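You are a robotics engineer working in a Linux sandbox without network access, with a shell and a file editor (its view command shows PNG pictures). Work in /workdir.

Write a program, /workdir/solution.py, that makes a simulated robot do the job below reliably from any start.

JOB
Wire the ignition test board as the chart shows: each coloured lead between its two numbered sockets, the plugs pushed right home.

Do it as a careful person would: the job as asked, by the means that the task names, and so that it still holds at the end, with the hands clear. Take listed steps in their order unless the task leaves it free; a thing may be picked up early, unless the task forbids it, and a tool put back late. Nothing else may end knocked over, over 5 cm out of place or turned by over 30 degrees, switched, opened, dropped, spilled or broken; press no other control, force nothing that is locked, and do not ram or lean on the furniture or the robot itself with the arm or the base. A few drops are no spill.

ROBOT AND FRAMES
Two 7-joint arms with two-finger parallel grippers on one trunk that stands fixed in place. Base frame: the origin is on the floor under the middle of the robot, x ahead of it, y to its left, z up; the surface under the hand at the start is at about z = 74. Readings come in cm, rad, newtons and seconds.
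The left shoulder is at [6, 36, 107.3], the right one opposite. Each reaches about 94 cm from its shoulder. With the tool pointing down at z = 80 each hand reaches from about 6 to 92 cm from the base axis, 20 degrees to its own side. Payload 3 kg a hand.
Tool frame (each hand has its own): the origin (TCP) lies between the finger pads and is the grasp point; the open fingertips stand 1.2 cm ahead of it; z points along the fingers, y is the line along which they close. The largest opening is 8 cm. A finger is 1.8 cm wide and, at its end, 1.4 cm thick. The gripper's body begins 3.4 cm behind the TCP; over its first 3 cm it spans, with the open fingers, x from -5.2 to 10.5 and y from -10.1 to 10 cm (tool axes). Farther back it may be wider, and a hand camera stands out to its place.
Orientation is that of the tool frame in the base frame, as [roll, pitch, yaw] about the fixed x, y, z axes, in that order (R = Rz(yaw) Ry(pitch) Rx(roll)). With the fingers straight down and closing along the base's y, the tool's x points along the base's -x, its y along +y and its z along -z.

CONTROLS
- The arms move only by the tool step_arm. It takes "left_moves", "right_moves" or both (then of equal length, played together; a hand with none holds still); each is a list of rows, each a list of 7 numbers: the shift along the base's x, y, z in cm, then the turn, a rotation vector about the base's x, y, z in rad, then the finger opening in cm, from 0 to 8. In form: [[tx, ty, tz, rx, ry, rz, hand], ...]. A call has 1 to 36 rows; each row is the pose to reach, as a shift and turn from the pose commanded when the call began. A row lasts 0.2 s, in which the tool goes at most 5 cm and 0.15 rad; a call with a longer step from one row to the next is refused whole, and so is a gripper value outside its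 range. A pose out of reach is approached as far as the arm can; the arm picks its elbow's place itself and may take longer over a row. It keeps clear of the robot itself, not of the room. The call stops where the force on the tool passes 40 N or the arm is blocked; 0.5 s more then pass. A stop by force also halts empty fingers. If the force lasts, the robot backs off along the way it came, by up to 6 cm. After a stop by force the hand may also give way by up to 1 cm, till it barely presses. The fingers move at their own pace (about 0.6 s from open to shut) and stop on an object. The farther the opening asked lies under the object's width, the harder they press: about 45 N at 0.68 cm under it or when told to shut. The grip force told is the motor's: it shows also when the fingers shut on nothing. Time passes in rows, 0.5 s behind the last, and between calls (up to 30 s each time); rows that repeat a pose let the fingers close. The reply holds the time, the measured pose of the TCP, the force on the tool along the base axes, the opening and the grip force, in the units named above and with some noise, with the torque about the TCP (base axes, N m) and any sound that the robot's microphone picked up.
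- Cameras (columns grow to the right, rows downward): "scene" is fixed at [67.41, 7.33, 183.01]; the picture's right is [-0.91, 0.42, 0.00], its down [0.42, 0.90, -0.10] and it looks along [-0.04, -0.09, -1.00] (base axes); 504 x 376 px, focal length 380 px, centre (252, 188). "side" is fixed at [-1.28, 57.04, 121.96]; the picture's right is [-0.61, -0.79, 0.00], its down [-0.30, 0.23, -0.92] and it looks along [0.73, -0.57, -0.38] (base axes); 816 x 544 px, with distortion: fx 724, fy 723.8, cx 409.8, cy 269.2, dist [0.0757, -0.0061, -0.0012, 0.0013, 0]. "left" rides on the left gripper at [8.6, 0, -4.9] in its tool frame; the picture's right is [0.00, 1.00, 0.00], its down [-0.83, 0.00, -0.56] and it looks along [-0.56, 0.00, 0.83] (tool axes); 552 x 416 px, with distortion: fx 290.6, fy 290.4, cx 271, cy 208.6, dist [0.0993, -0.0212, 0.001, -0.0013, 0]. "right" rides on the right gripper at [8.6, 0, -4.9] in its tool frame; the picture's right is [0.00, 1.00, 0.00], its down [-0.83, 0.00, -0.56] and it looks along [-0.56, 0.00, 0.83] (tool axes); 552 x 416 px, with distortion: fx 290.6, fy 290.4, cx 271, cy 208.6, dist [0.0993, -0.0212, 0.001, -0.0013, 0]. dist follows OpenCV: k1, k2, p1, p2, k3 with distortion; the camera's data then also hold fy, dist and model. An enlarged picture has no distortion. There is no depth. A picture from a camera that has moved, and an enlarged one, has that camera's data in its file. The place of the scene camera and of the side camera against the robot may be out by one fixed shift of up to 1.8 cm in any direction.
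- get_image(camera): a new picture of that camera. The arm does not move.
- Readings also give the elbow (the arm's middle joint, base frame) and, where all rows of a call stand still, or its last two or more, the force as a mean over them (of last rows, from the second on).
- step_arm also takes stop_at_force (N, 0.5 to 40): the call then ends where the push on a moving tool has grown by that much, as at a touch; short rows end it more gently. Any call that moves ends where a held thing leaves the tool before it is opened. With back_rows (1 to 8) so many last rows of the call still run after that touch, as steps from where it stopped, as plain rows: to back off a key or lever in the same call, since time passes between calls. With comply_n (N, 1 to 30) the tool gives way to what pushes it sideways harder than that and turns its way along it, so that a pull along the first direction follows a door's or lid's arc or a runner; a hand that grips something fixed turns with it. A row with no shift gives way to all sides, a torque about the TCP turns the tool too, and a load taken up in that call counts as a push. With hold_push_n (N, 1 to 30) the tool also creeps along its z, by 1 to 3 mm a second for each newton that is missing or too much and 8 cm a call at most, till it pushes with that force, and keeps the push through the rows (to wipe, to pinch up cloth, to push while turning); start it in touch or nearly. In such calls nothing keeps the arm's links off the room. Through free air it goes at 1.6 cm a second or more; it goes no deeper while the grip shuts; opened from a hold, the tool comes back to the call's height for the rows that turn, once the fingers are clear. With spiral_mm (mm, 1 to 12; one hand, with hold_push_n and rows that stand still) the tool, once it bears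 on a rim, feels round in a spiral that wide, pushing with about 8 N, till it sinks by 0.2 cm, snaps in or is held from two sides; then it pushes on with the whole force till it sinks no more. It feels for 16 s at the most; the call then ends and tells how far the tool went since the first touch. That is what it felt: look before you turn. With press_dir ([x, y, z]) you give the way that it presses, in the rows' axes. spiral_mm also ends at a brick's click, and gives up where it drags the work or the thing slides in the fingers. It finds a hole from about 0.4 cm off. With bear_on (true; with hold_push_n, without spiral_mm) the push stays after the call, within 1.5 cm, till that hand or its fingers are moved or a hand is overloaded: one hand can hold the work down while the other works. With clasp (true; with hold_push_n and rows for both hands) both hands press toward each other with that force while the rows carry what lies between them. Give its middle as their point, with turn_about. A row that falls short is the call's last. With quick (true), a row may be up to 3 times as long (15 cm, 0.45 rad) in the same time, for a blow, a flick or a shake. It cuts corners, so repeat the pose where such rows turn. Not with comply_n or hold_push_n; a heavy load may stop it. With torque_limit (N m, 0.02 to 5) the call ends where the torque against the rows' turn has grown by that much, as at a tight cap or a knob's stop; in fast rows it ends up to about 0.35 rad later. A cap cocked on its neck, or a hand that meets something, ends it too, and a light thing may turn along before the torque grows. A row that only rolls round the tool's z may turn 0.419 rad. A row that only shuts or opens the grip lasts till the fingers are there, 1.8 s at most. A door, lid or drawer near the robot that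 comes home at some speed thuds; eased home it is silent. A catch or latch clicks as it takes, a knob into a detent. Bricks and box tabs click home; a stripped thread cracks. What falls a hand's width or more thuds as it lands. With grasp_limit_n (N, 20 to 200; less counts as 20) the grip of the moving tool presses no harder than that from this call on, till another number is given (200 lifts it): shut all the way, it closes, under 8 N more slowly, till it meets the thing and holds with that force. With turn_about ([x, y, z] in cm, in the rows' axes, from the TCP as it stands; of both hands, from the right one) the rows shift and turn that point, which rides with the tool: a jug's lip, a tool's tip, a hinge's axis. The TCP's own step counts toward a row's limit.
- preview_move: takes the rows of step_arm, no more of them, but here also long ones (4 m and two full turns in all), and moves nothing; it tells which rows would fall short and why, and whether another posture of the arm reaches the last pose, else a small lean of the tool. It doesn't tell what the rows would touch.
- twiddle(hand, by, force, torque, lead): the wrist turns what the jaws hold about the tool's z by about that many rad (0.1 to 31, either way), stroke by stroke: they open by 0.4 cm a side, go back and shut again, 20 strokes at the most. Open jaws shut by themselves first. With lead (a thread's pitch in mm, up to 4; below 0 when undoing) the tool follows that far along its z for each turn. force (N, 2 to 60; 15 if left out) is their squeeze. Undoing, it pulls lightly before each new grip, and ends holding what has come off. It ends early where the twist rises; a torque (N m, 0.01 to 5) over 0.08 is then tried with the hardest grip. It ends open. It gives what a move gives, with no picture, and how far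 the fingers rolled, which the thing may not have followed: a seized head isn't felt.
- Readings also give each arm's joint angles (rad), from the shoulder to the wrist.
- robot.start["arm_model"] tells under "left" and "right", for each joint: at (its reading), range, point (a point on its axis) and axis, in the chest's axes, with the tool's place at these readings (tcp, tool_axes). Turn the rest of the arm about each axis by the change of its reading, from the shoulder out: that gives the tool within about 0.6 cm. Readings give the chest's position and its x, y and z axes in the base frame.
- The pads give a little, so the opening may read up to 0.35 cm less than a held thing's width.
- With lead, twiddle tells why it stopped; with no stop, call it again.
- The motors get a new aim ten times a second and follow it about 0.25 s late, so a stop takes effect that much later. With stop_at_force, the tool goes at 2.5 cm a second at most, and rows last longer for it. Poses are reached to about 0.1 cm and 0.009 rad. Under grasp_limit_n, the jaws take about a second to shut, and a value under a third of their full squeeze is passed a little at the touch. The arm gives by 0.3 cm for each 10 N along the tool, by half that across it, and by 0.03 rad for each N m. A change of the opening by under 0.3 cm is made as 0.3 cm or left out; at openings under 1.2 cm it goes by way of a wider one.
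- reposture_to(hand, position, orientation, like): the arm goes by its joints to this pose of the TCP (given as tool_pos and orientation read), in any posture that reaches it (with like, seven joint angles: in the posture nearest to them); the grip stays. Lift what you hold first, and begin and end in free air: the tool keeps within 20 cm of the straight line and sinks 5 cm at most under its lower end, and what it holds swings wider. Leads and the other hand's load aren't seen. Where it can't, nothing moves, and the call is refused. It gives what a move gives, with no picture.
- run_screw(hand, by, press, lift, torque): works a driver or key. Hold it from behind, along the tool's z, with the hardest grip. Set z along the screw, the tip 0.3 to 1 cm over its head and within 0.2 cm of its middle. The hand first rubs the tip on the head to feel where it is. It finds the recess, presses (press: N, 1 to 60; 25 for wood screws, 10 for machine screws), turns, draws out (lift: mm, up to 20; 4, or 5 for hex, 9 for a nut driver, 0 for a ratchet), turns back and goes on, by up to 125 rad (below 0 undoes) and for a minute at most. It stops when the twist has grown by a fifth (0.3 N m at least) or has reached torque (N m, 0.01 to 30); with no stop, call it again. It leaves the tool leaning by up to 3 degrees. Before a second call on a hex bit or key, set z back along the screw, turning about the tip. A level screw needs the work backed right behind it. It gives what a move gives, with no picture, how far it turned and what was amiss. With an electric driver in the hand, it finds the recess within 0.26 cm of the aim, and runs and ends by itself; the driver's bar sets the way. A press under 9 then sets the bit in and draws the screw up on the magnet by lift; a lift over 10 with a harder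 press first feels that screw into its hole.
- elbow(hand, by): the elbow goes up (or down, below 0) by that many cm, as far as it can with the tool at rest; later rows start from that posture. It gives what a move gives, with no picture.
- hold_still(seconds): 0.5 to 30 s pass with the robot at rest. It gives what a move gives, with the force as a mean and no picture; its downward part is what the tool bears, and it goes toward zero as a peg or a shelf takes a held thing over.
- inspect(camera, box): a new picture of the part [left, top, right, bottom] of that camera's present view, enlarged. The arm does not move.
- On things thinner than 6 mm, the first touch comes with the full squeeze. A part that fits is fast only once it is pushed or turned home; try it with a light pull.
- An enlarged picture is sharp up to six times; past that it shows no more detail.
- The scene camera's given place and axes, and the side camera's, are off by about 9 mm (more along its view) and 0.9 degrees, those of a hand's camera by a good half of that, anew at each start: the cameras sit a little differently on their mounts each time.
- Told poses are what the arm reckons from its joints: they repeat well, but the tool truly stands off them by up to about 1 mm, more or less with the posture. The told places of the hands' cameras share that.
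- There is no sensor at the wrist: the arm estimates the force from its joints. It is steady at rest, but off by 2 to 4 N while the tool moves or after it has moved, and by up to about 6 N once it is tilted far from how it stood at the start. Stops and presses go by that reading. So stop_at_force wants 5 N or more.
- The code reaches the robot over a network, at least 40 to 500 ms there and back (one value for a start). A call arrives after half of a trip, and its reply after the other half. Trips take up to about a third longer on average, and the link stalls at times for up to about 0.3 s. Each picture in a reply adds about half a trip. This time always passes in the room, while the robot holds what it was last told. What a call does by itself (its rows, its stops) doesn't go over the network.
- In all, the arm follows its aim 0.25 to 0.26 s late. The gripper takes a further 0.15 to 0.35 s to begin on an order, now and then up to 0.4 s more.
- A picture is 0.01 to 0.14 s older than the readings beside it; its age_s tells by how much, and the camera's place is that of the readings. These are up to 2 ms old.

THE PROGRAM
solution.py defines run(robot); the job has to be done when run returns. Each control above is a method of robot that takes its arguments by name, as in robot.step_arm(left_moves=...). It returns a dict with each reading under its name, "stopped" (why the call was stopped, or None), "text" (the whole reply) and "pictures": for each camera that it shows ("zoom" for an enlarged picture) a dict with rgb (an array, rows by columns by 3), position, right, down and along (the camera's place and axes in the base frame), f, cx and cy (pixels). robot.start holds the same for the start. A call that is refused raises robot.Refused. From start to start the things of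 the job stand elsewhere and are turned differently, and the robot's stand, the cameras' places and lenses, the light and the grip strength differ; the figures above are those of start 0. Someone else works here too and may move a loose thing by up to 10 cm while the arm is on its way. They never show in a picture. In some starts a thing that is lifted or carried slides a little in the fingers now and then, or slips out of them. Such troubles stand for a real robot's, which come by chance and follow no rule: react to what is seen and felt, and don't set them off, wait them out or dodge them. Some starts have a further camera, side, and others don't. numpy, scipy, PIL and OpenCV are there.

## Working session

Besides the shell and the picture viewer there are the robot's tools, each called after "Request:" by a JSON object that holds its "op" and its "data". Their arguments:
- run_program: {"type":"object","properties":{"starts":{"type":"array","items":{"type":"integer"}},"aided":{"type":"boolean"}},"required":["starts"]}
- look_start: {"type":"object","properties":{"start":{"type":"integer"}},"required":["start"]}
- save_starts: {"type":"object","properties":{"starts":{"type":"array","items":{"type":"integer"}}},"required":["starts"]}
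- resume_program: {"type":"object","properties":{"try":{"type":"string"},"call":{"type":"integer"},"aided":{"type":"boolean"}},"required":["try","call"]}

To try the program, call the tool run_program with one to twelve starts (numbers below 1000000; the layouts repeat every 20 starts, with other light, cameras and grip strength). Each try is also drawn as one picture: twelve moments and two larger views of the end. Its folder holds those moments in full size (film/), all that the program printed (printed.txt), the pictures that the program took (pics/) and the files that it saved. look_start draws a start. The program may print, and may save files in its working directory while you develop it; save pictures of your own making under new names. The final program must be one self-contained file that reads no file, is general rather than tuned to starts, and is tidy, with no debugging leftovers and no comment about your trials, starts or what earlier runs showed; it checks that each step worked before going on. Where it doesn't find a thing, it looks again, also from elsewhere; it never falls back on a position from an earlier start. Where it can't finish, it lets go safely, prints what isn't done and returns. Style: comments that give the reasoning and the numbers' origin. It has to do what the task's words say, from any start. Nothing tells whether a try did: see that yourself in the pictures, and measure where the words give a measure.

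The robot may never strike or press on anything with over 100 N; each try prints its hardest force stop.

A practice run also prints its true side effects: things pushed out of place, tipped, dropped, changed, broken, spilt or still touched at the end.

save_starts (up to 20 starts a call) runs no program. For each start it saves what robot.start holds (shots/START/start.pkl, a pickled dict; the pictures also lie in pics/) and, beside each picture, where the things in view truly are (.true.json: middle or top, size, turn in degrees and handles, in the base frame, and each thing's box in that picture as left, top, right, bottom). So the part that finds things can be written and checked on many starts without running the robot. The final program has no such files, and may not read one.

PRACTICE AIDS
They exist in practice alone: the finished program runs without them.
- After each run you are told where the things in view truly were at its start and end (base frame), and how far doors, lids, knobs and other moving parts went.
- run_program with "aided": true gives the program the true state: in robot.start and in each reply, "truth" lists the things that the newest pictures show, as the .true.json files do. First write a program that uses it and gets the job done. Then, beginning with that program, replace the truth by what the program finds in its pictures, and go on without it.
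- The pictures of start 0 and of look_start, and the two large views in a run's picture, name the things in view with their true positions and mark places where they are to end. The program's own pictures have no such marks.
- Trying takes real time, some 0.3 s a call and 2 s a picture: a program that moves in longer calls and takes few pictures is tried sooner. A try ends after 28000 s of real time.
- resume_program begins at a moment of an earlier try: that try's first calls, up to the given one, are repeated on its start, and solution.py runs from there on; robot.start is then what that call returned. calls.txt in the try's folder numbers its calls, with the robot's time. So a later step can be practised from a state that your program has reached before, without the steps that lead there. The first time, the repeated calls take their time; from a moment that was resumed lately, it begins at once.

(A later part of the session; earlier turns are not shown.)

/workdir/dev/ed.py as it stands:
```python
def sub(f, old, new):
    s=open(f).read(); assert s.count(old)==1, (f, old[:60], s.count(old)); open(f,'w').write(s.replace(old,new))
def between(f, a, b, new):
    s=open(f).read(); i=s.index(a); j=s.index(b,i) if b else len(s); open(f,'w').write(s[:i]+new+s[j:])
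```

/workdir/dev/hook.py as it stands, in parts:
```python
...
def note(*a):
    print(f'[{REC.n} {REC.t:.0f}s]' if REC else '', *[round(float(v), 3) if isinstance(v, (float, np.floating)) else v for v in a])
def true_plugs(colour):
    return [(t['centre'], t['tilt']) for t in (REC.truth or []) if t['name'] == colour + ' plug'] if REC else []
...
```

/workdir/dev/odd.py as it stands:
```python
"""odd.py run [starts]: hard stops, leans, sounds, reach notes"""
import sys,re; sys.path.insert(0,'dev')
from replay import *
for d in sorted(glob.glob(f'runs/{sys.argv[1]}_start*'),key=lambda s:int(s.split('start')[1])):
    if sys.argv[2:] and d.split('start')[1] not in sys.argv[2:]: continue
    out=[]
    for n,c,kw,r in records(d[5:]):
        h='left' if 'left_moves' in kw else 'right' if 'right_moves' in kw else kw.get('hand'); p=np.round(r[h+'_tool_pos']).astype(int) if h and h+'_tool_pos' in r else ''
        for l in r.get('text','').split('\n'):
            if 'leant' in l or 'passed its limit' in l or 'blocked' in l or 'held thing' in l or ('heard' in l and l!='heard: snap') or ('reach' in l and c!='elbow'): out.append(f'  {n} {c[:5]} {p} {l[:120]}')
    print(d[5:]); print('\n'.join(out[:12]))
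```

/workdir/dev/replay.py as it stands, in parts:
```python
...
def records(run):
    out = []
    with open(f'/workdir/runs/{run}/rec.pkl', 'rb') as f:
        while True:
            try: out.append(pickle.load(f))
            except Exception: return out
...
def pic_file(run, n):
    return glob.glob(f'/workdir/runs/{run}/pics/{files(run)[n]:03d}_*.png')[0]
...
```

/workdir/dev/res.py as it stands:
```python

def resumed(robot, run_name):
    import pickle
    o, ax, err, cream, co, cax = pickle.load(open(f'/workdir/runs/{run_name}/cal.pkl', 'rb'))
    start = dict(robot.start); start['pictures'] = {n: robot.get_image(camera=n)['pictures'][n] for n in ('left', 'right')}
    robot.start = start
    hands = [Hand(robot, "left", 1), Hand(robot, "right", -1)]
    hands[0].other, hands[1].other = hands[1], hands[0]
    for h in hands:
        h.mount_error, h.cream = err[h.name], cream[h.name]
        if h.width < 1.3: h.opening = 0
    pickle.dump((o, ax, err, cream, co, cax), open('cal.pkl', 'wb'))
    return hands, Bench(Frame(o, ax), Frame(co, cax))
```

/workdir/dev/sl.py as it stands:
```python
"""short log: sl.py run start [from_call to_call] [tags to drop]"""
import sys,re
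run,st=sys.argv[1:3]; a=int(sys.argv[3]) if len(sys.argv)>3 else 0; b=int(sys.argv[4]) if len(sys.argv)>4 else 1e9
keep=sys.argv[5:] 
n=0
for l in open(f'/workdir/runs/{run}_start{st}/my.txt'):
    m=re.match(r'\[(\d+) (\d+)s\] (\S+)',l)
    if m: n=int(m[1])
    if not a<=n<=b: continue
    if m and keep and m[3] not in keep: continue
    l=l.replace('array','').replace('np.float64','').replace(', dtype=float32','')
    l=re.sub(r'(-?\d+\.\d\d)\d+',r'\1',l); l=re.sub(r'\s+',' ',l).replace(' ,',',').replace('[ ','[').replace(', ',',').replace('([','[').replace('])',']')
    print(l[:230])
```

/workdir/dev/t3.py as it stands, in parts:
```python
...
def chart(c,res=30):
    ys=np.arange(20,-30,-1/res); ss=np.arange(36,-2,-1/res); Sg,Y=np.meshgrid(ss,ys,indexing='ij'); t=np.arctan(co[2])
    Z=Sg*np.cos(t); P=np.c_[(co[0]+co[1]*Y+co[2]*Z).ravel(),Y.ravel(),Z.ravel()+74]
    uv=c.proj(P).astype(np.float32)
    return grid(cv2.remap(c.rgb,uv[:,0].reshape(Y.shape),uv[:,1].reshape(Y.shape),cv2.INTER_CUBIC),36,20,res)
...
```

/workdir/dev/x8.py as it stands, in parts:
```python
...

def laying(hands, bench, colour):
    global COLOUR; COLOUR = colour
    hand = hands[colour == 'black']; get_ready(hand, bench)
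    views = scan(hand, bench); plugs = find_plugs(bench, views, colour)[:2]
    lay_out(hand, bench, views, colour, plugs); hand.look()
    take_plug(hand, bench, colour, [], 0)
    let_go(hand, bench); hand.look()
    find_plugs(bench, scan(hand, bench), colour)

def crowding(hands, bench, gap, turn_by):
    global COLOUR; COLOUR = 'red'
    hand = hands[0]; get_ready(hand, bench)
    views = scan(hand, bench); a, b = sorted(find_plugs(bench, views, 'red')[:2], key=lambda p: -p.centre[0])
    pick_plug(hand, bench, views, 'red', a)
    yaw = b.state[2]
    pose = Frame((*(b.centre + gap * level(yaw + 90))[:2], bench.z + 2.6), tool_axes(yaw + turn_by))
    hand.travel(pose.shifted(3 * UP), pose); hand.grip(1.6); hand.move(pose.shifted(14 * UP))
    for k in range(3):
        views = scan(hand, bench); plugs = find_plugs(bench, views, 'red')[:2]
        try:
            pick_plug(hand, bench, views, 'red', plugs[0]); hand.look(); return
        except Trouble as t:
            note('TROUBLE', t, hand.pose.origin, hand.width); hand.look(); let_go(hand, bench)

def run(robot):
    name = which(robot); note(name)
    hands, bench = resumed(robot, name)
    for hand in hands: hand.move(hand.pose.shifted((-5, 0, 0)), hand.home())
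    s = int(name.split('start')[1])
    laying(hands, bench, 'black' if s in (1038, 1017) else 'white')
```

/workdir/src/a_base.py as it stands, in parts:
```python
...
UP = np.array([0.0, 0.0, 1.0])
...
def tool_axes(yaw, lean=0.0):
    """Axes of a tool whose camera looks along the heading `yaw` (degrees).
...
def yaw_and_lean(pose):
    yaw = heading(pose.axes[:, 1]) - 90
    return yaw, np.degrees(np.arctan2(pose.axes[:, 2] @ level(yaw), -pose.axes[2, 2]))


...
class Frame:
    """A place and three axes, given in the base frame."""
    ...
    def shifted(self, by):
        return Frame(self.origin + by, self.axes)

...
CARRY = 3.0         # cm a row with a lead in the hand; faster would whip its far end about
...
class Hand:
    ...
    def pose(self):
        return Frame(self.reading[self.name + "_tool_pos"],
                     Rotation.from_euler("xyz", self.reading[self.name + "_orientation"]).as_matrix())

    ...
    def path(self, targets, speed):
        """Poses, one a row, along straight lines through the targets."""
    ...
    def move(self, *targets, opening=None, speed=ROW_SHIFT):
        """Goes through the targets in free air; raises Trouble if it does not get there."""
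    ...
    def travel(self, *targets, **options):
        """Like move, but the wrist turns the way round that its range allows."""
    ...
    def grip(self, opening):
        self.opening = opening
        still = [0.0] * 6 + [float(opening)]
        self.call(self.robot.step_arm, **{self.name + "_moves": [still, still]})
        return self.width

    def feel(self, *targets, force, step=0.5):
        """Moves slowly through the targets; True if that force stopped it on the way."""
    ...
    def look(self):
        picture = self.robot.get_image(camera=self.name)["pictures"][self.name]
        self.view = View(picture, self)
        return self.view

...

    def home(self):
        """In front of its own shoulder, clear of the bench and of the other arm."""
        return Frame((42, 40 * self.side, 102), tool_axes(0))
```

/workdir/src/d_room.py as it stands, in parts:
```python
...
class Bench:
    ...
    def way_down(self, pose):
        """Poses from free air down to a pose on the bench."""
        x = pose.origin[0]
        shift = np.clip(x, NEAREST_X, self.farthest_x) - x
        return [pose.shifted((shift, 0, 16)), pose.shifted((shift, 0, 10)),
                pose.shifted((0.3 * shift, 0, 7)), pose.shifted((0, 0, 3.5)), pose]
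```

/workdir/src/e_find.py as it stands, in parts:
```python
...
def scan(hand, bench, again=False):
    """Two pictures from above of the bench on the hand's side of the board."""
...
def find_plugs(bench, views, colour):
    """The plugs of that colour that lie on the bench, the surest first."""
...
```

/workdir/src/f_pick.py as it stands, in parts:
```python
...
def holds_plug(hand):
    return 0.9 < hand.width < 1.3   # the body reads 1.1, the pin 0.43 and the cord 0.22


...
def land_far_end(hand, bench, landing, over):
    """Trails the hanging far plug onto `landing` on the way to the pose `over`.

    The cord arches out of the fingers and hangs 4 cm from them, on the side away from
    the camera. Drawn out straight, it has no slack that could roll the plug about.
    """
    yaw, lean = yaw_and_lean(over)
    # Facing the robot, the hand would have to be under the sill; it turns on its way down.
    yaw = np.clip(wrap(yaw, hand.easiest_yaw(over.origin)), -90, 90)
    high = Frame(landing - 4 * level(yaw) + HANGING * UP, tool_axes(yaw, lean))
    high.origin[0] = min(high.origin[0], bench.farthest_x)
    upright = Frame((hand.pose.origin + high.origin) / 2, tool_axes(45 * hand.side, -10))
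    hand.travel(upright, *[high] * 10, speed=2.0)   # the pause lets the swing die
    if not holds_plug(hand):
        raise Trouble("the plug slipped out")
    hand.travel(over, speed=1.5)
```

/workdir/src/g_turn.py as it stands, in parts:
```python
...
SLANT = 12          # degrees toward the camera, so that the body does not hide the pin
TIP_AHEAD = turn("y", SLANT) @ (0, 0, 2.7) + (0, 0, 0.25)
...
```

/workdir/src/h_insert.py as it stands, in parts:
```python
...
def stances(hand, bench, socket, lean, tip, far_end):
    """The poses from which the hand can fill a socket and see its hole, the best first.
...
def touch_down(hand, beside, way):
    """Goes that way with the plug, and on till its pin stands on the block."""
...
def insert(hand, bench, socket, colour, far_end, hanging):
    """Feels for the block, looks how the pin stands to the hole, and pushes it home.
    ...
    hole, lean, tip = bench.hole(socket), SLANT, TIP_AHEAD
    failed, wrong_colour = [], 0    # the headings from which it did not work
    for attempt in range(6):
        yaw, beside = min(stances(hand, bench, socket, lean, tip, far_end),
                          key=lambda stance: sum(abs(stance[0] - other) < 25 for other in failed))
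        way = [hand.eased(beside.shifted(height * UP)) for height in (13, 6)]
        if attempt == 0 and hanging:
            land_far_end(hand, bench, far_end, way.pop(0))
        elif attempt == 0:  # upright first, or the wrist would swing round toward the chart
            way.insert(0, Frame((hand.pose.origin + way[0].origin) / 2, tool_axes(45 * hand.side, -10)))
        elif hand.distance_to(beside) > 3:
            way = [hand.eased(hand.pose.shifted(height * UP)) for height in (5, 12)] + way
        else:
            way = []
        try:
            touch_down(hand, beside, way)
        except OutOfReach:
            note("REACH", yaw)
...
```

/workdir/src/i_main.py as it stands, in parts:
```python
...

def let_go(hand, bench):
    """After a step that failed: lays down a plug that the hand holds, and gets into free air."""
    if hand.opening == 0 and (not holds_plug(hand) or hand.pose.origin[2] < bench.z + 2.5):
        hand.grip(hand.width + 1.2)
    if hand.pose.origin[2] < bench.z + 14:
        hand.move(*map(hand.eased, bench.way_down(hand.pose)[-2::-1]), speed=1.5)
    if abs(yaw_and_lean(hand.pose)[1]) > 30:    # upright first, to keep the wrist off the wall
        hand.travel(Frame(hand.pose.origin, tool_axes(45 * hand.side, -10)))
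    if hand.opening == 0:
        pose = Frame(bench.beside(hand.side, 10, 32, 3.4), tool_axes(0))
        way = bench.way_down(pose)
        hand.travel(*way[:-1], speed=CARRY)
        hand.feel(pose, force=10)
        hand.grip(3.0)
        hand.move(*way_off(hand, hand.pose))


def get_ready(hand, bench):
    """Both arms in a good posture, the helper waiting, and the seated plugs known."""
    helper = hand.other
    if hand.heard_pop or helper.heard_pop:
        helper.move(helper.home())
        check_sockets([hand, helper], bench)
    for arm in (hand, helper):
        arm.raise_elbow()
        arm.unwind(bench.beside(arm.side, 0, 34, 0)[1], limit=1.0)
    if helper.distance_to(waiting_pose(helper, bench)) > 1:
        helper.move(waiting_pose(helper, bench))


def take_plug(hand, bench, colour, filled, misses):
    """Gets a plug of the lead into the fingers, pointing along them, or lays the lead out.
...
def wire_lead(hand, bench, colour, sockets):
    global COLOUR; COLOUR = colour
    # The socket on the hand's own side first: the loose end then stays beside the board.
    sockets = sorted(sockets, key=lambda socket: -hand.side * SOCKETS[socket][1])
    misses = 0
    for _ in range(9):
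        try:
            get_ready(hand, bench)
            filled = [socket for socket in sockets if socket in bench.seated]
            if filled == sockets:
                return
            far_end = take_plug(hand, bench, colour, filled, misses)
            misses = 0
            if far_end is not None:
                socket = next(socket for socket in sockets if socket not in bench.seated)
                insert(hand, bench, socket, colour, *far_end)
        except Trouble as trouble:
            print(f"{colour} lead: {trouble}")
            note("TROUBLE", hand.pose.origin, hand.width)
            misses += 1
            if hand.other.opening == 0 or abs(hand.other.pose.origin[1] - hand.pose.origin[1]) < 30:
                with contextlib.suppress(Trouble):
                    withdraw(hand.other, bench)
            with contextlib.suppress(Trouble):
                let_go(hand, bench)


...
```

Request:
{"op": "run_program", "data": {"starts": [1016,1017,1039,1012,1038,1015], "aided": true}}

```text
start 1016: the program ran to its end; ended at 106 s after 55 calls; force stops 0; side effects: none; picture: runs/022_start1016/film.png
truly, at the start (base frame, cm): red lead middle [44.0, 40.6, 74.3]; red plug middle [37.8, 30.6, 74.6], turned 161.0 degrees; red plug middle [42.5, 28.9, 74.6], turned 167.0 degrees; blue lead middle [48.9, 38.6, 74.4]; blue plug middle [50.3, 26.8, 74.6], turned 15.0 degrees; blue plug middle [53.9, 28.4, 74.6], turned 10.0 degrees; white lead middle [65.8, 40.1, 74.3]; white plug middle [61.6, 29.0, 74.6], turned 172.0 degrees; white plug middle [66.8, 28.3, 74.6], turned -8.0 degrees; yellow lead middle [34.4, -37.4, 74.3]; yellow plug middle [33.8, -25.6, 74.6], turned 170.0 degrees; yellow plug middle [38.9, -26.5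, 74.6], turned -9.0 degrees; green lead middle [47.2, -38.2, 74.3]; green plug middle [45.1, -26.6, 74.6], turned 177.0 degrees; green plug middle [50.3, -26.8, 74.6], turned -3.0 degrees; black lead middle [55.8, -34.4, 74.3]
truly, at the end (base frame, cm): red lead middle [44.0, 40.7, 74.3]; red plug middle [37.9, 30.9, 74.6], turned 164.0 degrees; red plug middle [42.5, 28.9, 74.6], turned 166.0 degrees; blue lead middle [48.7, 38.6, 74.4]; blue plug middle [50.0, 26.7, 74.6], turned 13.0 degrees; blue plug middle [53.8, 28.4, 74.6], turned 16.0 degrees; white lead middle [54.3, 38.1, 76.0]; white plug middle [47.3, 33.3, 74.8], turned -109.0 degrees; white plug middle [51.8, 26.6, 74.7], turned -20.0 degrees; yellow lead middle [34.4, -37.4, 74.3]; yellow plug middle [33.8, -25.6, 74.6], turned 170.0 degrees; yellow plug middle [38.9, -26.5, 74.6], turned -9.0 degrees; green lead middle [47.2, -38.2, 74.3]; green plug middle [45.1, -26.6, 74.6], turned 177.0 degrees; green plug middle [50.3, -26.8, 74.6], turned -3.0 degrees; black lead middle [55.8, -34.4, 74.3]

start 1017: the program ran to its end; ended at 117 s after 57 calls; force stops 0; side effects: none; picture: runs/022_start1017/film.png
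truly, at the start (base frame, cm): red lead middle [34.4, 29.5, 74.3]; red plug middle [28.9, 19.1, 74.6], turned 165.0 degrees; red plug middle [33.9, 17.7, 74.6], turned -15.0 degrees; blue lead middle [42.9, 29.9, 74.3]; blue plug middle [40.7, 18.3, 74.6], turned -178.0 degrees; blue plug middle [45.9, 18.5, 74.6], turned -178.0 degrees; white lead middle [59.3, 30.6, 74.3]; white plug middle [51.8, 21.4, 74.6], turned 153.0 degrees; white plug middle [56.4, 19.1, 74.6], turned -26.0 degrees; yellow lead middle [30.0, -45.9, 74.3]; yellow plug middle [31.4, -34.2, 74.6], turned 160.0 degrees; yellow plug middle [36.3, -36.0, 74.6], turned -20.0 degrees; green lead middle [43.0, -48.4, 74.3]; green plug middle [41.0, -36.8, 74.6], turned 177.0 degrees; green plug middle [46.2, -37.1, 74.6], turned -3.0 degrees; black lead middle [53.5, -44.5, 74.3]
truly, at the end (base frame, cm): red lead middle [34.4, 29.5, 74.3]; red plug middle [28.9, 19.1, 74.6], turned 165.0 degrees; red plug middle [33.9, 17.7, 74.6], turned -15.0 degrees; blue lead middle [42.9, 29.9, 74.3]; blue plug middle [40.7, 18.3, 74.6], turned -178.0 degrees; blue plug middle [45.9, 18.5, 74.6], turned -178.0 degrees; white lead middle [59.3, 30.6, 74.3]; white plug middle [51.8, 21.4, 74.6], turned 153.0 degrees; white plug middle [56.4, 19.1, 74.6], turned -26.0 degrees; yellow lead middle [30.0, -45.9, 74.3]; yellow plug middle [31.4, -34.2, 74.6], turned 160.0 degrees; yellow plug middle [36.3, -36.0, 74.6], turned 160.0 degrees; green lead middle [43.0, -48.5, 74.3]; green plug middle [41.0, -36.8, 74.6], turned 174.0 degrees; green plug middle [46.6, -37.2, 74.6], turned 174.0 degrees; black lead middle [54.8, -38.1, 74.5]

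start 1039: the program ran to its end; ended at 111 s after 58 calls; force stops 0; side effects: tb white a is still touched; tb white lead is still touched; picture: runs/022_start1039/film.png
truly, at the start (base frame, cm): red lead middle [35.2, 24.6, 74.3]; red plug middle [33.1, 13.0, 74.6], turned -178.0 degrees; red plug middle [38.3, 13.2, 74.6], turned 2.0 degrees; blue lead middle [49.1, 25.0, 74.3]; blue plug middle [44.9, 14.0, 74.6], turned 171.0 degrees; blue plug middle [50.0, 13.3, 74.6], turned 171.0 degrees; white lead middle [65.9, 25.4, 74.2]; white plug middle [60.6, 15.1, 74.6], turned 162.0 degrees; white plug middle [65.5, 13.4, 74.6], turned -18.0 degrees; yellow lead middle [40.1, -53.2, 74.4]; yellow plug middle [35.0, -42.6, 74.6], turned 12.0 degrees; yellow plug middle [39.9, -41.3, 74.6], turned 1.0 degrees; green lead middle [43.3, -49.3, 74.3]; green plug middle [46.1, -37.9, 74.6], turned 154.0 degrees; green plug middle [50.7, -40.3, 74.6], turned 156.0 degrees; black lead middle [62.6, -52.2, 74.3]
truly, at the end (base frame, cm): red lead middle [35.7, 24.6, 74.3]; red plug middle [33.0, 13.0, 74.6], turned -178.0 degrees; red plug middle [38.3, 13.2, 74.6], turned 0.0 degrees; blue lead middle [47.9, 25.2, 74.3]; blue plug middle [44.6, 14.0, 74.6], turned 2.0 degrees; blue plug middle [49.9, 13.4, 74.6], turned -2.0 degrees; white lead middle [50.7, 12.4, 83.3]; white plug middle [43.0, 13.4, 89.8], turned -148.0 degrees; white plug middle [41.3, 6.6, 74.6], turned -58.0 degrees; yellow lead middle [40.1, -53.2, 74.4]; yellow plug middle [35.0, -42.6, 74.6], turned 12.0 degrees; yellow plug middle [39.9, -41.3, 74.6], turned 1.0 degrees; green lead middle [43.3, -49.3, 74.3]; green plug middle [46.1, -37.9, 74.6], turned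 154.0 degrees; green plug middle [50.7, -40.3, 74.6], turned 156.0 degrees; black lead middle [62.6, -52.2, 74.3]

start 1012: the program ran to its end; ended at 108 s after 55 calls; force stops 0; side effects: none; picture: runs/022_start1012/film.png
truly, at the start (base frame, cm): red lead middle [35.2, 32.2, 74.3]; red plug middle [29.7, 21.7, 74.6], turned 165.0 degrees; red plug middle [34.7, 20.4, 74.6], turned -15.0 degrees; blue lead middle [43.9, 31.1, 74.3]; blue plug middle [40.2, 19.9, 74.6], turned 174.0 degrees; blue plug middle [45.3, 19.4, 74.6], turned 174.0 degrees; white lead middle [54.8, 28.7, 74.3]; white plug middle [54.1, 16.9, 74.6], turned -171.0 degrees; white plug middle [59.3, 17.7, 74.6], turned 10.0 degrees; yellow lead middle [36.2, -44.8, 74.3]; yellow plug middle [29.5, -35.1, 74.6], turned -158.0 degrees; yellow plug middle [34.3, -33.2, 74.6], turned 23.0 degrees; green lead middle [47.2, -44.4, 74.3]; green plug middle [43.4, -33.2, 74.6], turned -174.0 degrees; green plug middle [48.5, -32.7, 74.6], turned 6.0 degrees; black lead middle [54.8, -46.6, 74.3]
truly, at the end (base frame, cm): red lead middle [35.2, 32.2, 74.3]; red plug middle [29.7, 21.7, 74.6], turned 165.0 degrees; red plug middle [34.7, 20.4, 74.6], turned -15.0 degrees; blue lead middle [43.7, 31.3, 74.3]; blue plug middle [39.9, 20.2, 74.6], turned 172.0 degrees; blue plug middle [45.2, 19.4, 74.6], turned 179.0 degrees; white lead middle [50.7, 26.0, 74.6]; white plug middle [43.4, 21.3, 75.0], turned 54.0 degrees; white plug middle [46.5, 16.5, 74.6], turned 3.0 degrees; yellow lead middle [36.2, -44.8, 74.3]; yellow plug middle [29.5, -35.1, 74.6], turned -158.0 degrees; yellow plug middle [34.3, -33.2, 74.6], turned 23.0 degrees; green lead middle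 [47.2, -44.4, 74.3]; green plug middle [43.4, -33.2, 74.6], turned -174.0 degrees; green plug middle [48.5, -32.7, 74.6], turned 6.0 degrees; black lead middle [54.8, -46.6, 74.3]

start 1038: the program ran to its end; ended at 106 s after 55 calls; force stops 0; side effects: none; picture: runs/022_start1038/film.png
truly, at the start (base frame, cm): red lead middle [47.0, 30.0, 74.3]; red plug middle [45.5, 18.3, 74.6], turned -175.0 degrees; red plug middle [50.7, 18.8, 74.6], turned 5.0 degrees; blue lead middle [57.3, 32.8, 74.4]; blue plug middle [54.1, 20.9, 74.6], turned 175.0 degrees; blue plug middle [59.4, 21.7, 74.6], turned -178.0 degrees; white lead middle [62.1, 27.5, 74.3]; white plug middle [63.9, 15.8, 74.6], turned 20.0 degrees; white plug middle [68.7, 17.7, 74.6], turned 22.0 degrees; yellow lead middle [42.6, -46.2, 74.2]; yellow plug middle [46.8, -35.1, 74.6], turned -34.0 degrees; yellow plug middle [51.1, -38.0, 74.6], turned -34.0 degrees; green lead middle [57.8, -43.7, 74.3]; green plug middle [58.4, -31.9, 74.6], turned 164.0 degrees; green plug middle [63.4, -33.4, 74.6], turned -16.0 degrees; black lead middle [73.0, -46.1, 74.3]
truly, at the end (base frame, cm): red lead middle [47.0, 30.0, 74.3]; red plug middle [45.5, 18.3, 74.6], turned -175.0 degrees; red plug middle [50.7, 18.8, 74.6], turned 5.0 degrees; blue lead middle [57.3, 32.8, 74.4]; blue plug middle [54.1, 20.9, 74.6], turned 175.0 degrees; blue plug middle [59.4, 21.7, 74.6], turned -178.0 degrees; white lead middle [62.1, 27.5, 74.3]; white plug middle [63.9, 15.8, 74.6], turned 20.0 degrees; white plug middle [68.7, 17.7, 74.6], turned 22.0 degrees; yellow lead middle [42.5, -46.3, 74.2]; yellow plug middle [46.8, -35.1, 74.6], turned -34.0 degrees; yellow plug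 middle [50.8, -38.1, 74.6], turned -30.0 degrees; green lead middle [56.8, -43.5, 74.3]; green plug middle [58.0, -31.8, 74.6], turned -20.0 degrees; green plug middle [63.2, -33.6, 74.6], turned 156.0 degrees; black lead middle [65.4, -44.4, 75.6]

start 1015: the program ran to its end; ended at 112 s after 56 calls; force stops 0; side effects: none; picture: runs/022_start1015/film.png
truly, at the start (base frame, cm): red lead middle [37.1, 23.2, 74.3]; red plug middle [36.0, 11.4, 74.6], turned -172.0 degrees; red plug middle [41.2, 12.1, 74.6], turned 8.0 degrees; blue lead middle [55.5, 23.1, 74.3]; blue plug middle [48.7, 13.4, 74.6], turned 157.0 degrees; blue plug middle [53.5, 11.4, 74.6], turned -22.0 degrees; white lead middle [63.6, 24.2, 74.3]; white plug middle [59.3, 13.1, 74.6], turned 171.0 degrees; white plug middle [64.4, 12.4, 74.6], turned -9.0 degrees; yellow lead middle [40.8, -54.1, 74.3]; yellow plug middle [35.8, -43.4, 74.6], turned -167.0 degrees; yellow plug middle [40.8, -42.2, 74.6], turned 13.0 degrees; green lead middle [50.3, -50.3, 74.3]; green plug middle [45.8, -39.4, 74.6], turned -170.0 degrees; green plug middle [50.9, -38.5, 74.6], turned 10.0 degrees; black lead middle [64.0, -50.8, 74.3]
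truly, at the end (base frame, cm): red lead middle [37.2, 23.2, 74.3]; red plug middle [36.0, 11.4, 74.6], turned -172.0 degrees; red plug middle [42.2, 12.3, 74.6], turned 13.0 degrees; blue lead middle [53.5, 23.9, 74.3]; blue plug middle [48.5, 13.6, 74.6], turned -7.0 degrees; blue plug middle [53.3, 11.8, 74.6], turned 167.0 degrees; white lead middle [52.7, 18.6, 74.9]; white plug middle [49.0, 7.7, 74.6], turned -7.0 degrees; white plug middle [45.3, 15.9, 74.8], turned -135.0 degrees; yellow lead middle [40.8, -54.1, 74.3]; yellow plug middle [35.8, -43.4, 74.6], turned -167.0 degrees; yellow plug middle [40.8, -42.2, 74.6], turned 13.0 degrees; green lead middle [50.3, -50.3, 74.3]; green plug middle [45.8, -39.4, 74.6], turned -170.0 degrees; green plug middle [50.9, -38.5, 74.6], turned 10.0 degrees; black lead middle [64.0, -50.8, 74.3]
```

```bash
cd /workdir; for s in 1016 1017 1039 1012 1038 1015; do echo == $s; python3 dev/sl.py 022 $s 0 999 plugs picked cord regripped pin| cut -c1-130; done; python3 dev/odd.py 022 | cut -c1-150; python3 - <<'E'
import sys; sys.path.insert(0,'dev')
from replay import *
rows=[]
for s in (1039,1016,1012,1015,1038):
    run=f'022_start{s}'; R=records(run); looks=[n for n,name,kw,r in R if name=='get_image']
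    fs=[looks[4],looks[6],looks[-3],looks[-1]]
    rows.append(np.hstack([cv2.resize(cv2.imread(pic_file(run,n)),None,fx=0.6,fy=0.6,interpolation=cv2.INTER_AREA) for n in fs]))
cv2.imwrite('/tmp/m.png',np.vstack(rows))
E
```

```text
== 1016
[10 14s] plugs white [([66.85,28.28,261.75,-1.5,0. ],[0.99,1. ]),([61.68,28.94,263.25,0.,0. ],[nan,0.99])] [0.99,0.99,0.8,0.8,0.67
[10 14s] cord grasp 3.60 ((6.60),5.46) 
[15 30s] cord [62.64 36.60 75.42] ((20.0),(0.0)) 75.2 0.18 [0.4 0.7 1.4] 
[25 48s] plugs white [([40.07,41.69,210.75,-1.5,0. ],[0.99,1. ]),([66.42,24.75,307.5,6.,0. ],[0.92,0.95])] [0.77,0.99,0.99,0.93,0.
[31 60s] picked 0.17 1.04 [40.25 41.77 75.57] [-0.5 0. 2. ] 
[37 72s] pin 0.41 [-1.7 -5.7 -1. ] [2.4 1.3 4.3] 1.04 
[42 82s] regripped 1.12 [0. 3.5 1.7] [-0.6 -3.9 -1.7] 0.09 
[55 106s] plugs white [([47.3,33.21,159.,10.5,0. ],[0.97,0.99]),([51.81,26.53,250.5,-7.5,0. ],[0.94,0.97])] [0.96,0.98,0.98,0.96,0
cpu 6.5 
== 1017
[10 15s] plugs black [([57.27,-33.34,84.75,0.,0. ],[nan,0.96]),([52.11,-32.85,84.75,0.,0. ],[nan,0.95])] [0.78,0.77,0.77,0.78,0.78
[10 15s] cord grasp -0.02 ((14.00),3.0) 
[16 30s] cord [50.19 -47.55 75.44] ((-89.99),(0.0)) 75.28 0.21 [-0.8 -1.2 2.5] 
[26 53s] plugs black [([47.59,-32.43,60.,0.,0. ],[0.93,0.94]),([37.89,-37.79,105.,0.,0. ],[0.92,0.9 ])] [0.91,0.94,0.93,0.91,0.91,
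[32 65s] picked -0.00 1.05 [47.57 -32.52 75.49] [0.4 -1.4 0.5] 
[39 79s] pin 0.4 [-1. 2. 1.8] [-0.2 -0.6 0. ] 1.05 
[44 90s] regripped 1.11 [3.7 -0.1 3.9] [-4.3 2.9 1.3] 0.03 
[57 116s] plugs black [([44.9,-38.06,243.,10.5,0. ],[0.94,0.93]),([47.46,-33.64,128.25,0.,0. ],[0.82,0.84]),([48.56,-34.78,320.25,
cpu 3.3 
== 1039
[10 14s] plugs white [([60.65,15.02,253.5,4.5,0. ],[0.99,0.99]),([65.62,13.4,253.5,4.5,0.03],[0.97,0.98])] [0.97,0.99,0.99,0.97,0.
[10 14s] cord grasp 3.34 ((6.80),5.46) 
[15 29s] cord [62.53 20.87 75.41] ((20.0),(0.0)) 75.22 0.14 [0.1 -0.9 0.2] 
[25 47s] plugs white [([67.78,10.53,327.,7.5,0. ],[0.98,0.96]),([40.76,28.68,108.75,0.,0. ],[0.99,nan])] [0.79,0.97,0.97,0.79,0.79
[32 61s] picked 0.19 1.05 [40.81 28.51 75.54] [-2.9 0.1 2.3] 
[40 78s] pin 0.44 [5.2 -2.7 1.6] [-0.4 2.2 1.7] 1.02 
[45 88s] regripped 1.09 [-3.6 2.9 1.3] [6. -1.1 0.3] 0.03 
[58 111s] plugs white [] [0.58,0.59,0.59,0.61,0.59,0.58,0.54,0.56] [[43.0,13.4,89.8],33),[41.3,6.6,74.6],90)] 
cpu 6.1 
== 1012
[10 15s] plugs white [([59.34,17.71,279.75,0.,0. ],[0.98,1. ]),([54.13,16.82,279.75,0.,0. ],[nan,1.])] [0.99,0.8,0.99,0.8,0.66,0.5
[10 15s] cord grasp -0.02 ((13.00),3.0) 
[15 28s] cord [51.37 31.7 75.42] ((-75.0),(0.0)) 75.22 0.26 [0.7 -0.6 0.7] 
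[25 48s] plugs white [([50.37,21.92,297.,0.,0. ],[0.99,1. ]),([41.46,15.7,273.,4.5,0. ],[0.97,0.99])] [0.99,0.97,0.98,0.99,0.99,0.
[31 59s] picked -0.00 1.08 [50.33 22.04 75.45] [-1. -2.3 1. ] 
[37 71s] pin 0.42 [-0.9 -0.3 2.4] [-0.1 -1.7 -2.6] 1.08 
[42 82s] regripped 1.14 [0.5 0.1 1.1] [-1. 1. 2.1] 0.04 
[55 108s] plugs white [([43.3,21.2,159.,13.5,0. ],[0.99,0.98]),([46.39,16.39,276.,16.5,0. ],[0.97,0.95])] [0.99,0.96,0.96,0.99,0.6
cpu 4.0 
== 1038
[10 14s] plugs black [([76.62,-34.99,84.,0.,0. ],[nan,0.99]),([71.44,-34.49,84.75,0.,0. ],[nan,0.98])] [0.79,0.79,0.79,0.78,0.79,0
[10 14s] cord grasp 1.75 ((9.79),4.30) 
[15 28s] cord [69.55 -49.48 75.43] ((-50.0),(0.0)) 75.24 0.2 [-0.2 1.4 -1.3] 
[25 48s] plugs black [([47.46,-40.62,119.25,1.5,0. ],[0.95,0.96]),([63.19,-30.97,56.25,0.,0. ],[nan,0.92])] [0.76,0.76,0.95,0.95,0
[31 58s] picked 0.11 1.06 [47.59 -40.65 75.67] [-0.7 -0.1 2.9] 
[37 71s] pin 0.43 [2. 1.2 -0.1] [-0.3 1.7 2. ] 1.06 
[42 82s] regripped 1.09 [2.3 1.3 -0.6] [0.9 1.7 -0.8] 0.03 
[55 106s] plugs black [([59.59,-34.64,144.75,1.5,0. ],[0.96,0.94]),([55.77,-40.38,193.5,15.,0.19],[0.91,0.93])] [0.95,0.92,0.95,0.
cpu 4.0 
== 1015
[10 14s] plugs white [([59.19,13.18,260.25,-1.5,0.03],[0.99,1. ]),([64.42,12.4,262.5,0.,0. ],[0.99,1. ])] [0.99,1.0,0.99,1.0,0.75,
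[10 14s] cord grasp 3.20 ((6.80),3.32) 
[15 30s] cord [62.40 31.61 75.49] ((25.0),(0.0)) 75.26 0.25 [2.7 1.4 -0.8] 
[25 51s] plugs white [([42.84,8.38,255.,15.,0. ],[0.97,0.97]),([38.31,11.77,254.25,13.5,0. ],[0.96,0.96])] [0.96,0.96,0.97,0.96,0.
[31 62s] picked 0.01 1.06 [42.85 8.49 75.48] [2.5 1.4 -0.3] 
[38 76s] pin 0.42 [0.3 1.6 1. ] [1.8 0.5 0.8] 1.06 
[43 86s] regripped 1.12 [1.1 1.5 0.6] [-0.3 0.7 1.7] 0.11 
[56 112s] plugs white [([48.9,7.7,264.,7.5,0. ],[0.98,0.99]),([45.29,15.86,135.,-18.,0. ],[0.98,0.96]),([32.24,2.25,75.,-27.,0. ],
cpu 6.5 
022_start1012

022_start1015

022_start1016

022_start1017

022_start1038

022_start1039
```

View /tmp/m.png

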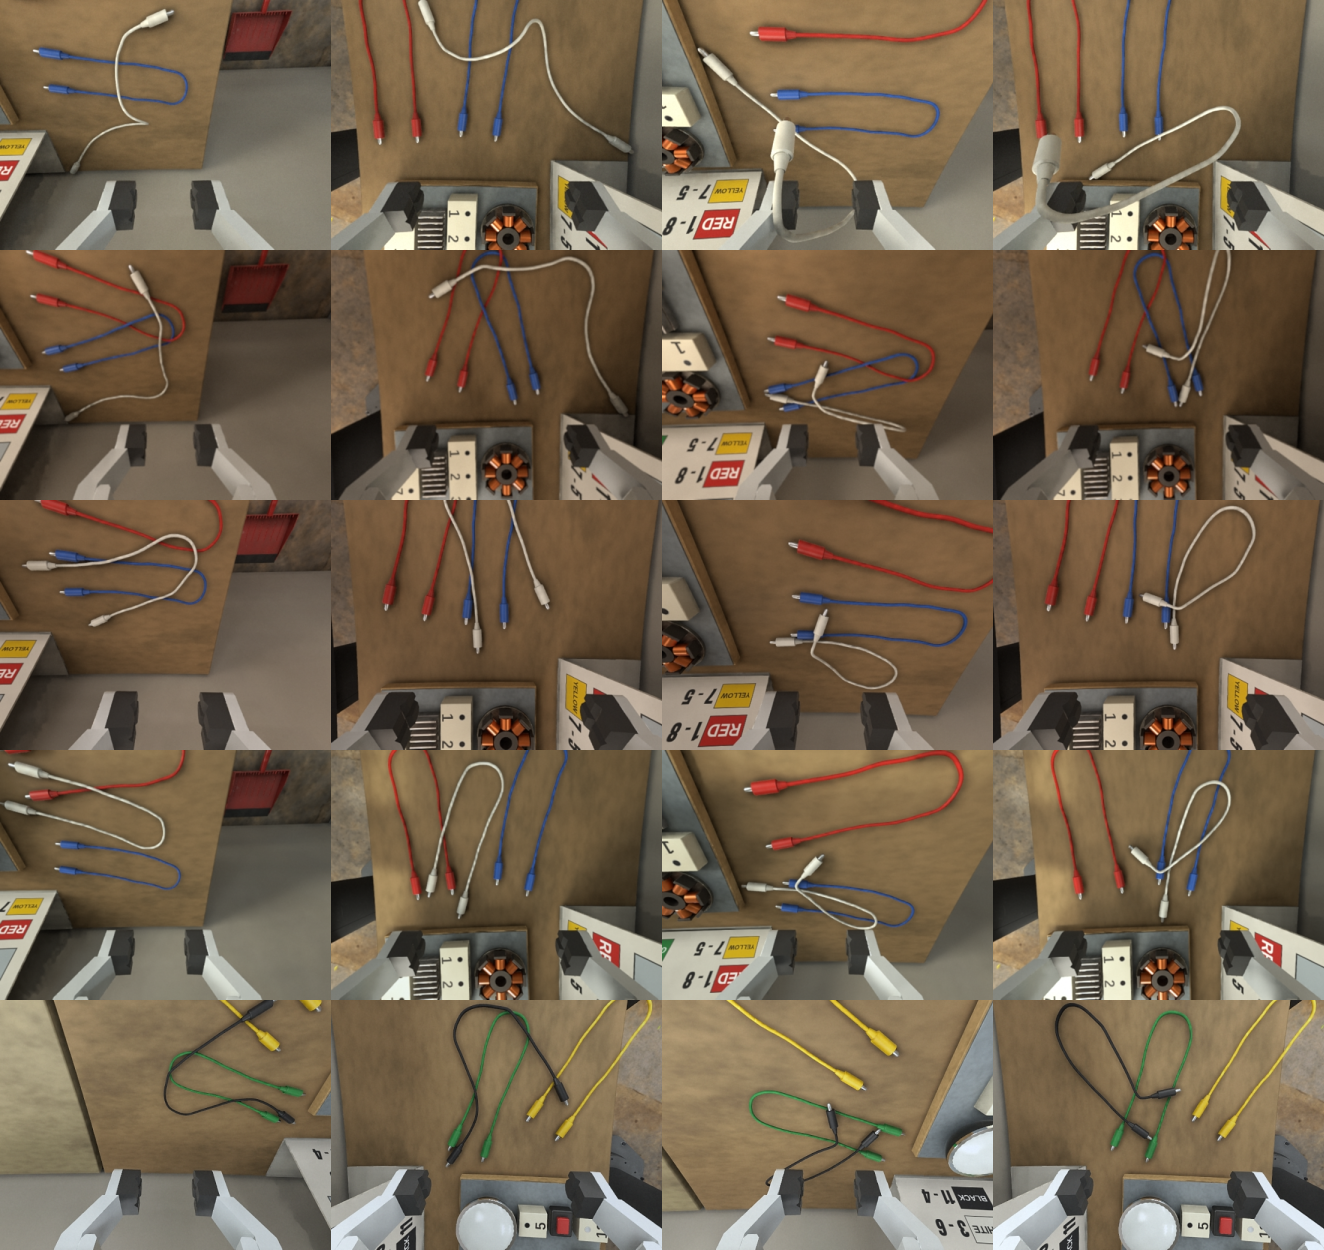

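```bash
cd /workdir && python3 - <<'E'
import sys; sys.path.insert(0,'dev')
from ed import *
f='src/i_main.py'
between(f,'def let_go','def get_ready','''def let_go(hand, bench, pointing):
    """After a step that failed: lays down a plug that the hand holds, and gets into free air.

    One that is `pointing` along the fingers is let go aslant, with its cord under them.
    Upright, it would topple and hook the cord over a pad.
    """
    if hand.opening == 0 and (not holds_plug(hand) or hand.pose.origin[2] < bench.z + 2.5):
        hand.grip(hand.width + 1.2)
    if hand.pose.origin[2] < bench.z + 14:
        hand.move(*map(hand.eased, bench.way_down(hand.pose)[-2::-1]), speed=1.5)
    if abs(yaw_and_lean(hand.pose)[1]) > 30:
        hand.travel(hand.upright(hand.pose.origin))
    if hand.opening == 0:
        low = Frame(bench.beside(hand.side, 10, 32, 4.5), tool_axes(90 * hand.side, -50 * pointing))
        high = low.shifted(13 * UP)
        hand.travel(hand.upright(high.origin), high, low.shifted(3 * UP), speed=CARRY)
        hand.feel(low, force=10)
        hand.grip(3.0)
        hand.travel(low.shifted(-5 * low.axes[:, 2]), high, hand.upright(high.origin))


''')
sub(f,'''    for _ in range(9):
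        try:''','''    for _ in range(9):
        far_end = None
        try:''')
sub(f,'let_go(hand, bench)\n','let_go(hand, bench, pointing=far_end is not None)\n')
sub('src/a_base.py','''    def home(self):''','''    def upright(self, place):
        """A pose on the way out of a strong lean, which keeps the wrist off the wall and chart."""
        return Frame(place, tool_axes(45 * self.side, -10))

    def home(self):''')
sub('src/f_pick.py','''    upright = Frame((hand.pose.origin + high.origin) / 2, tool_axes(45 * hand.side, -10))
    hand.travel(upright, *[high] * 10, speed=2.0)   # the pause lets the swing die''','''    pause = [high] * 10     # lets the swing die
    hand.travel(hand.upright((hand.pose.origin + high.origin) / 2), *pause, speed=2.0)''')
sub('src/h_insert.py','''        elif attempt == 0:  # upright first, or the wrist would swing round toward the chart
            way.insert(0, Frame((hand.pose.origin + way[0].origin) / 2, tool_axes(45 * hand.side, -10)))''','''        elif attempt == 0:
            way.insert(0, hand.upright((hand.pose.origin + way[0].origin) / 2))''')
s=open('dev/x8.py').read()
a=s.index('def laying'); b=s.index('def crowding')
s=s[:a]+'''def laying(hands, bench, colour, side):
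    global COLOUR; COLOUR = colour
    hand = hands[side]; get_ready(hand, bench)
    far, _ = take_plug(hand, bench, colour, [], 0)
    socket = 11 if side else 2
    yaw, beside = stances(hand, bench, socket, SLANT, TIP_AHEAD, far)[0]
    land_far_end(hand, bench, far, beside.shifted(13 * UP)); touch_down(hand, beside, [])
    for k in range(2):
        let_go(hand, bench, True); hand.look(); note('laid', hand.joints, true_plugs(colour))
        get_ready(hand, bench)
        if not k: take_plug(hand, bench, colour, [], 0)
    find_plugs(bench, scan(hand, bench), colour)

'''+s[b:]
s=s[:s.index("    laying(hands, bench, 'black' if")]+'''    laying(hands, bench, *(('green', 1) if s in (1038, 1017, 1028) else ('blue', 0)))
'''
open('dev/x8.py','w').write(s)
E
sh dev/build.sh dev/res.py dev/x8.py
```

```text
(no output)
```

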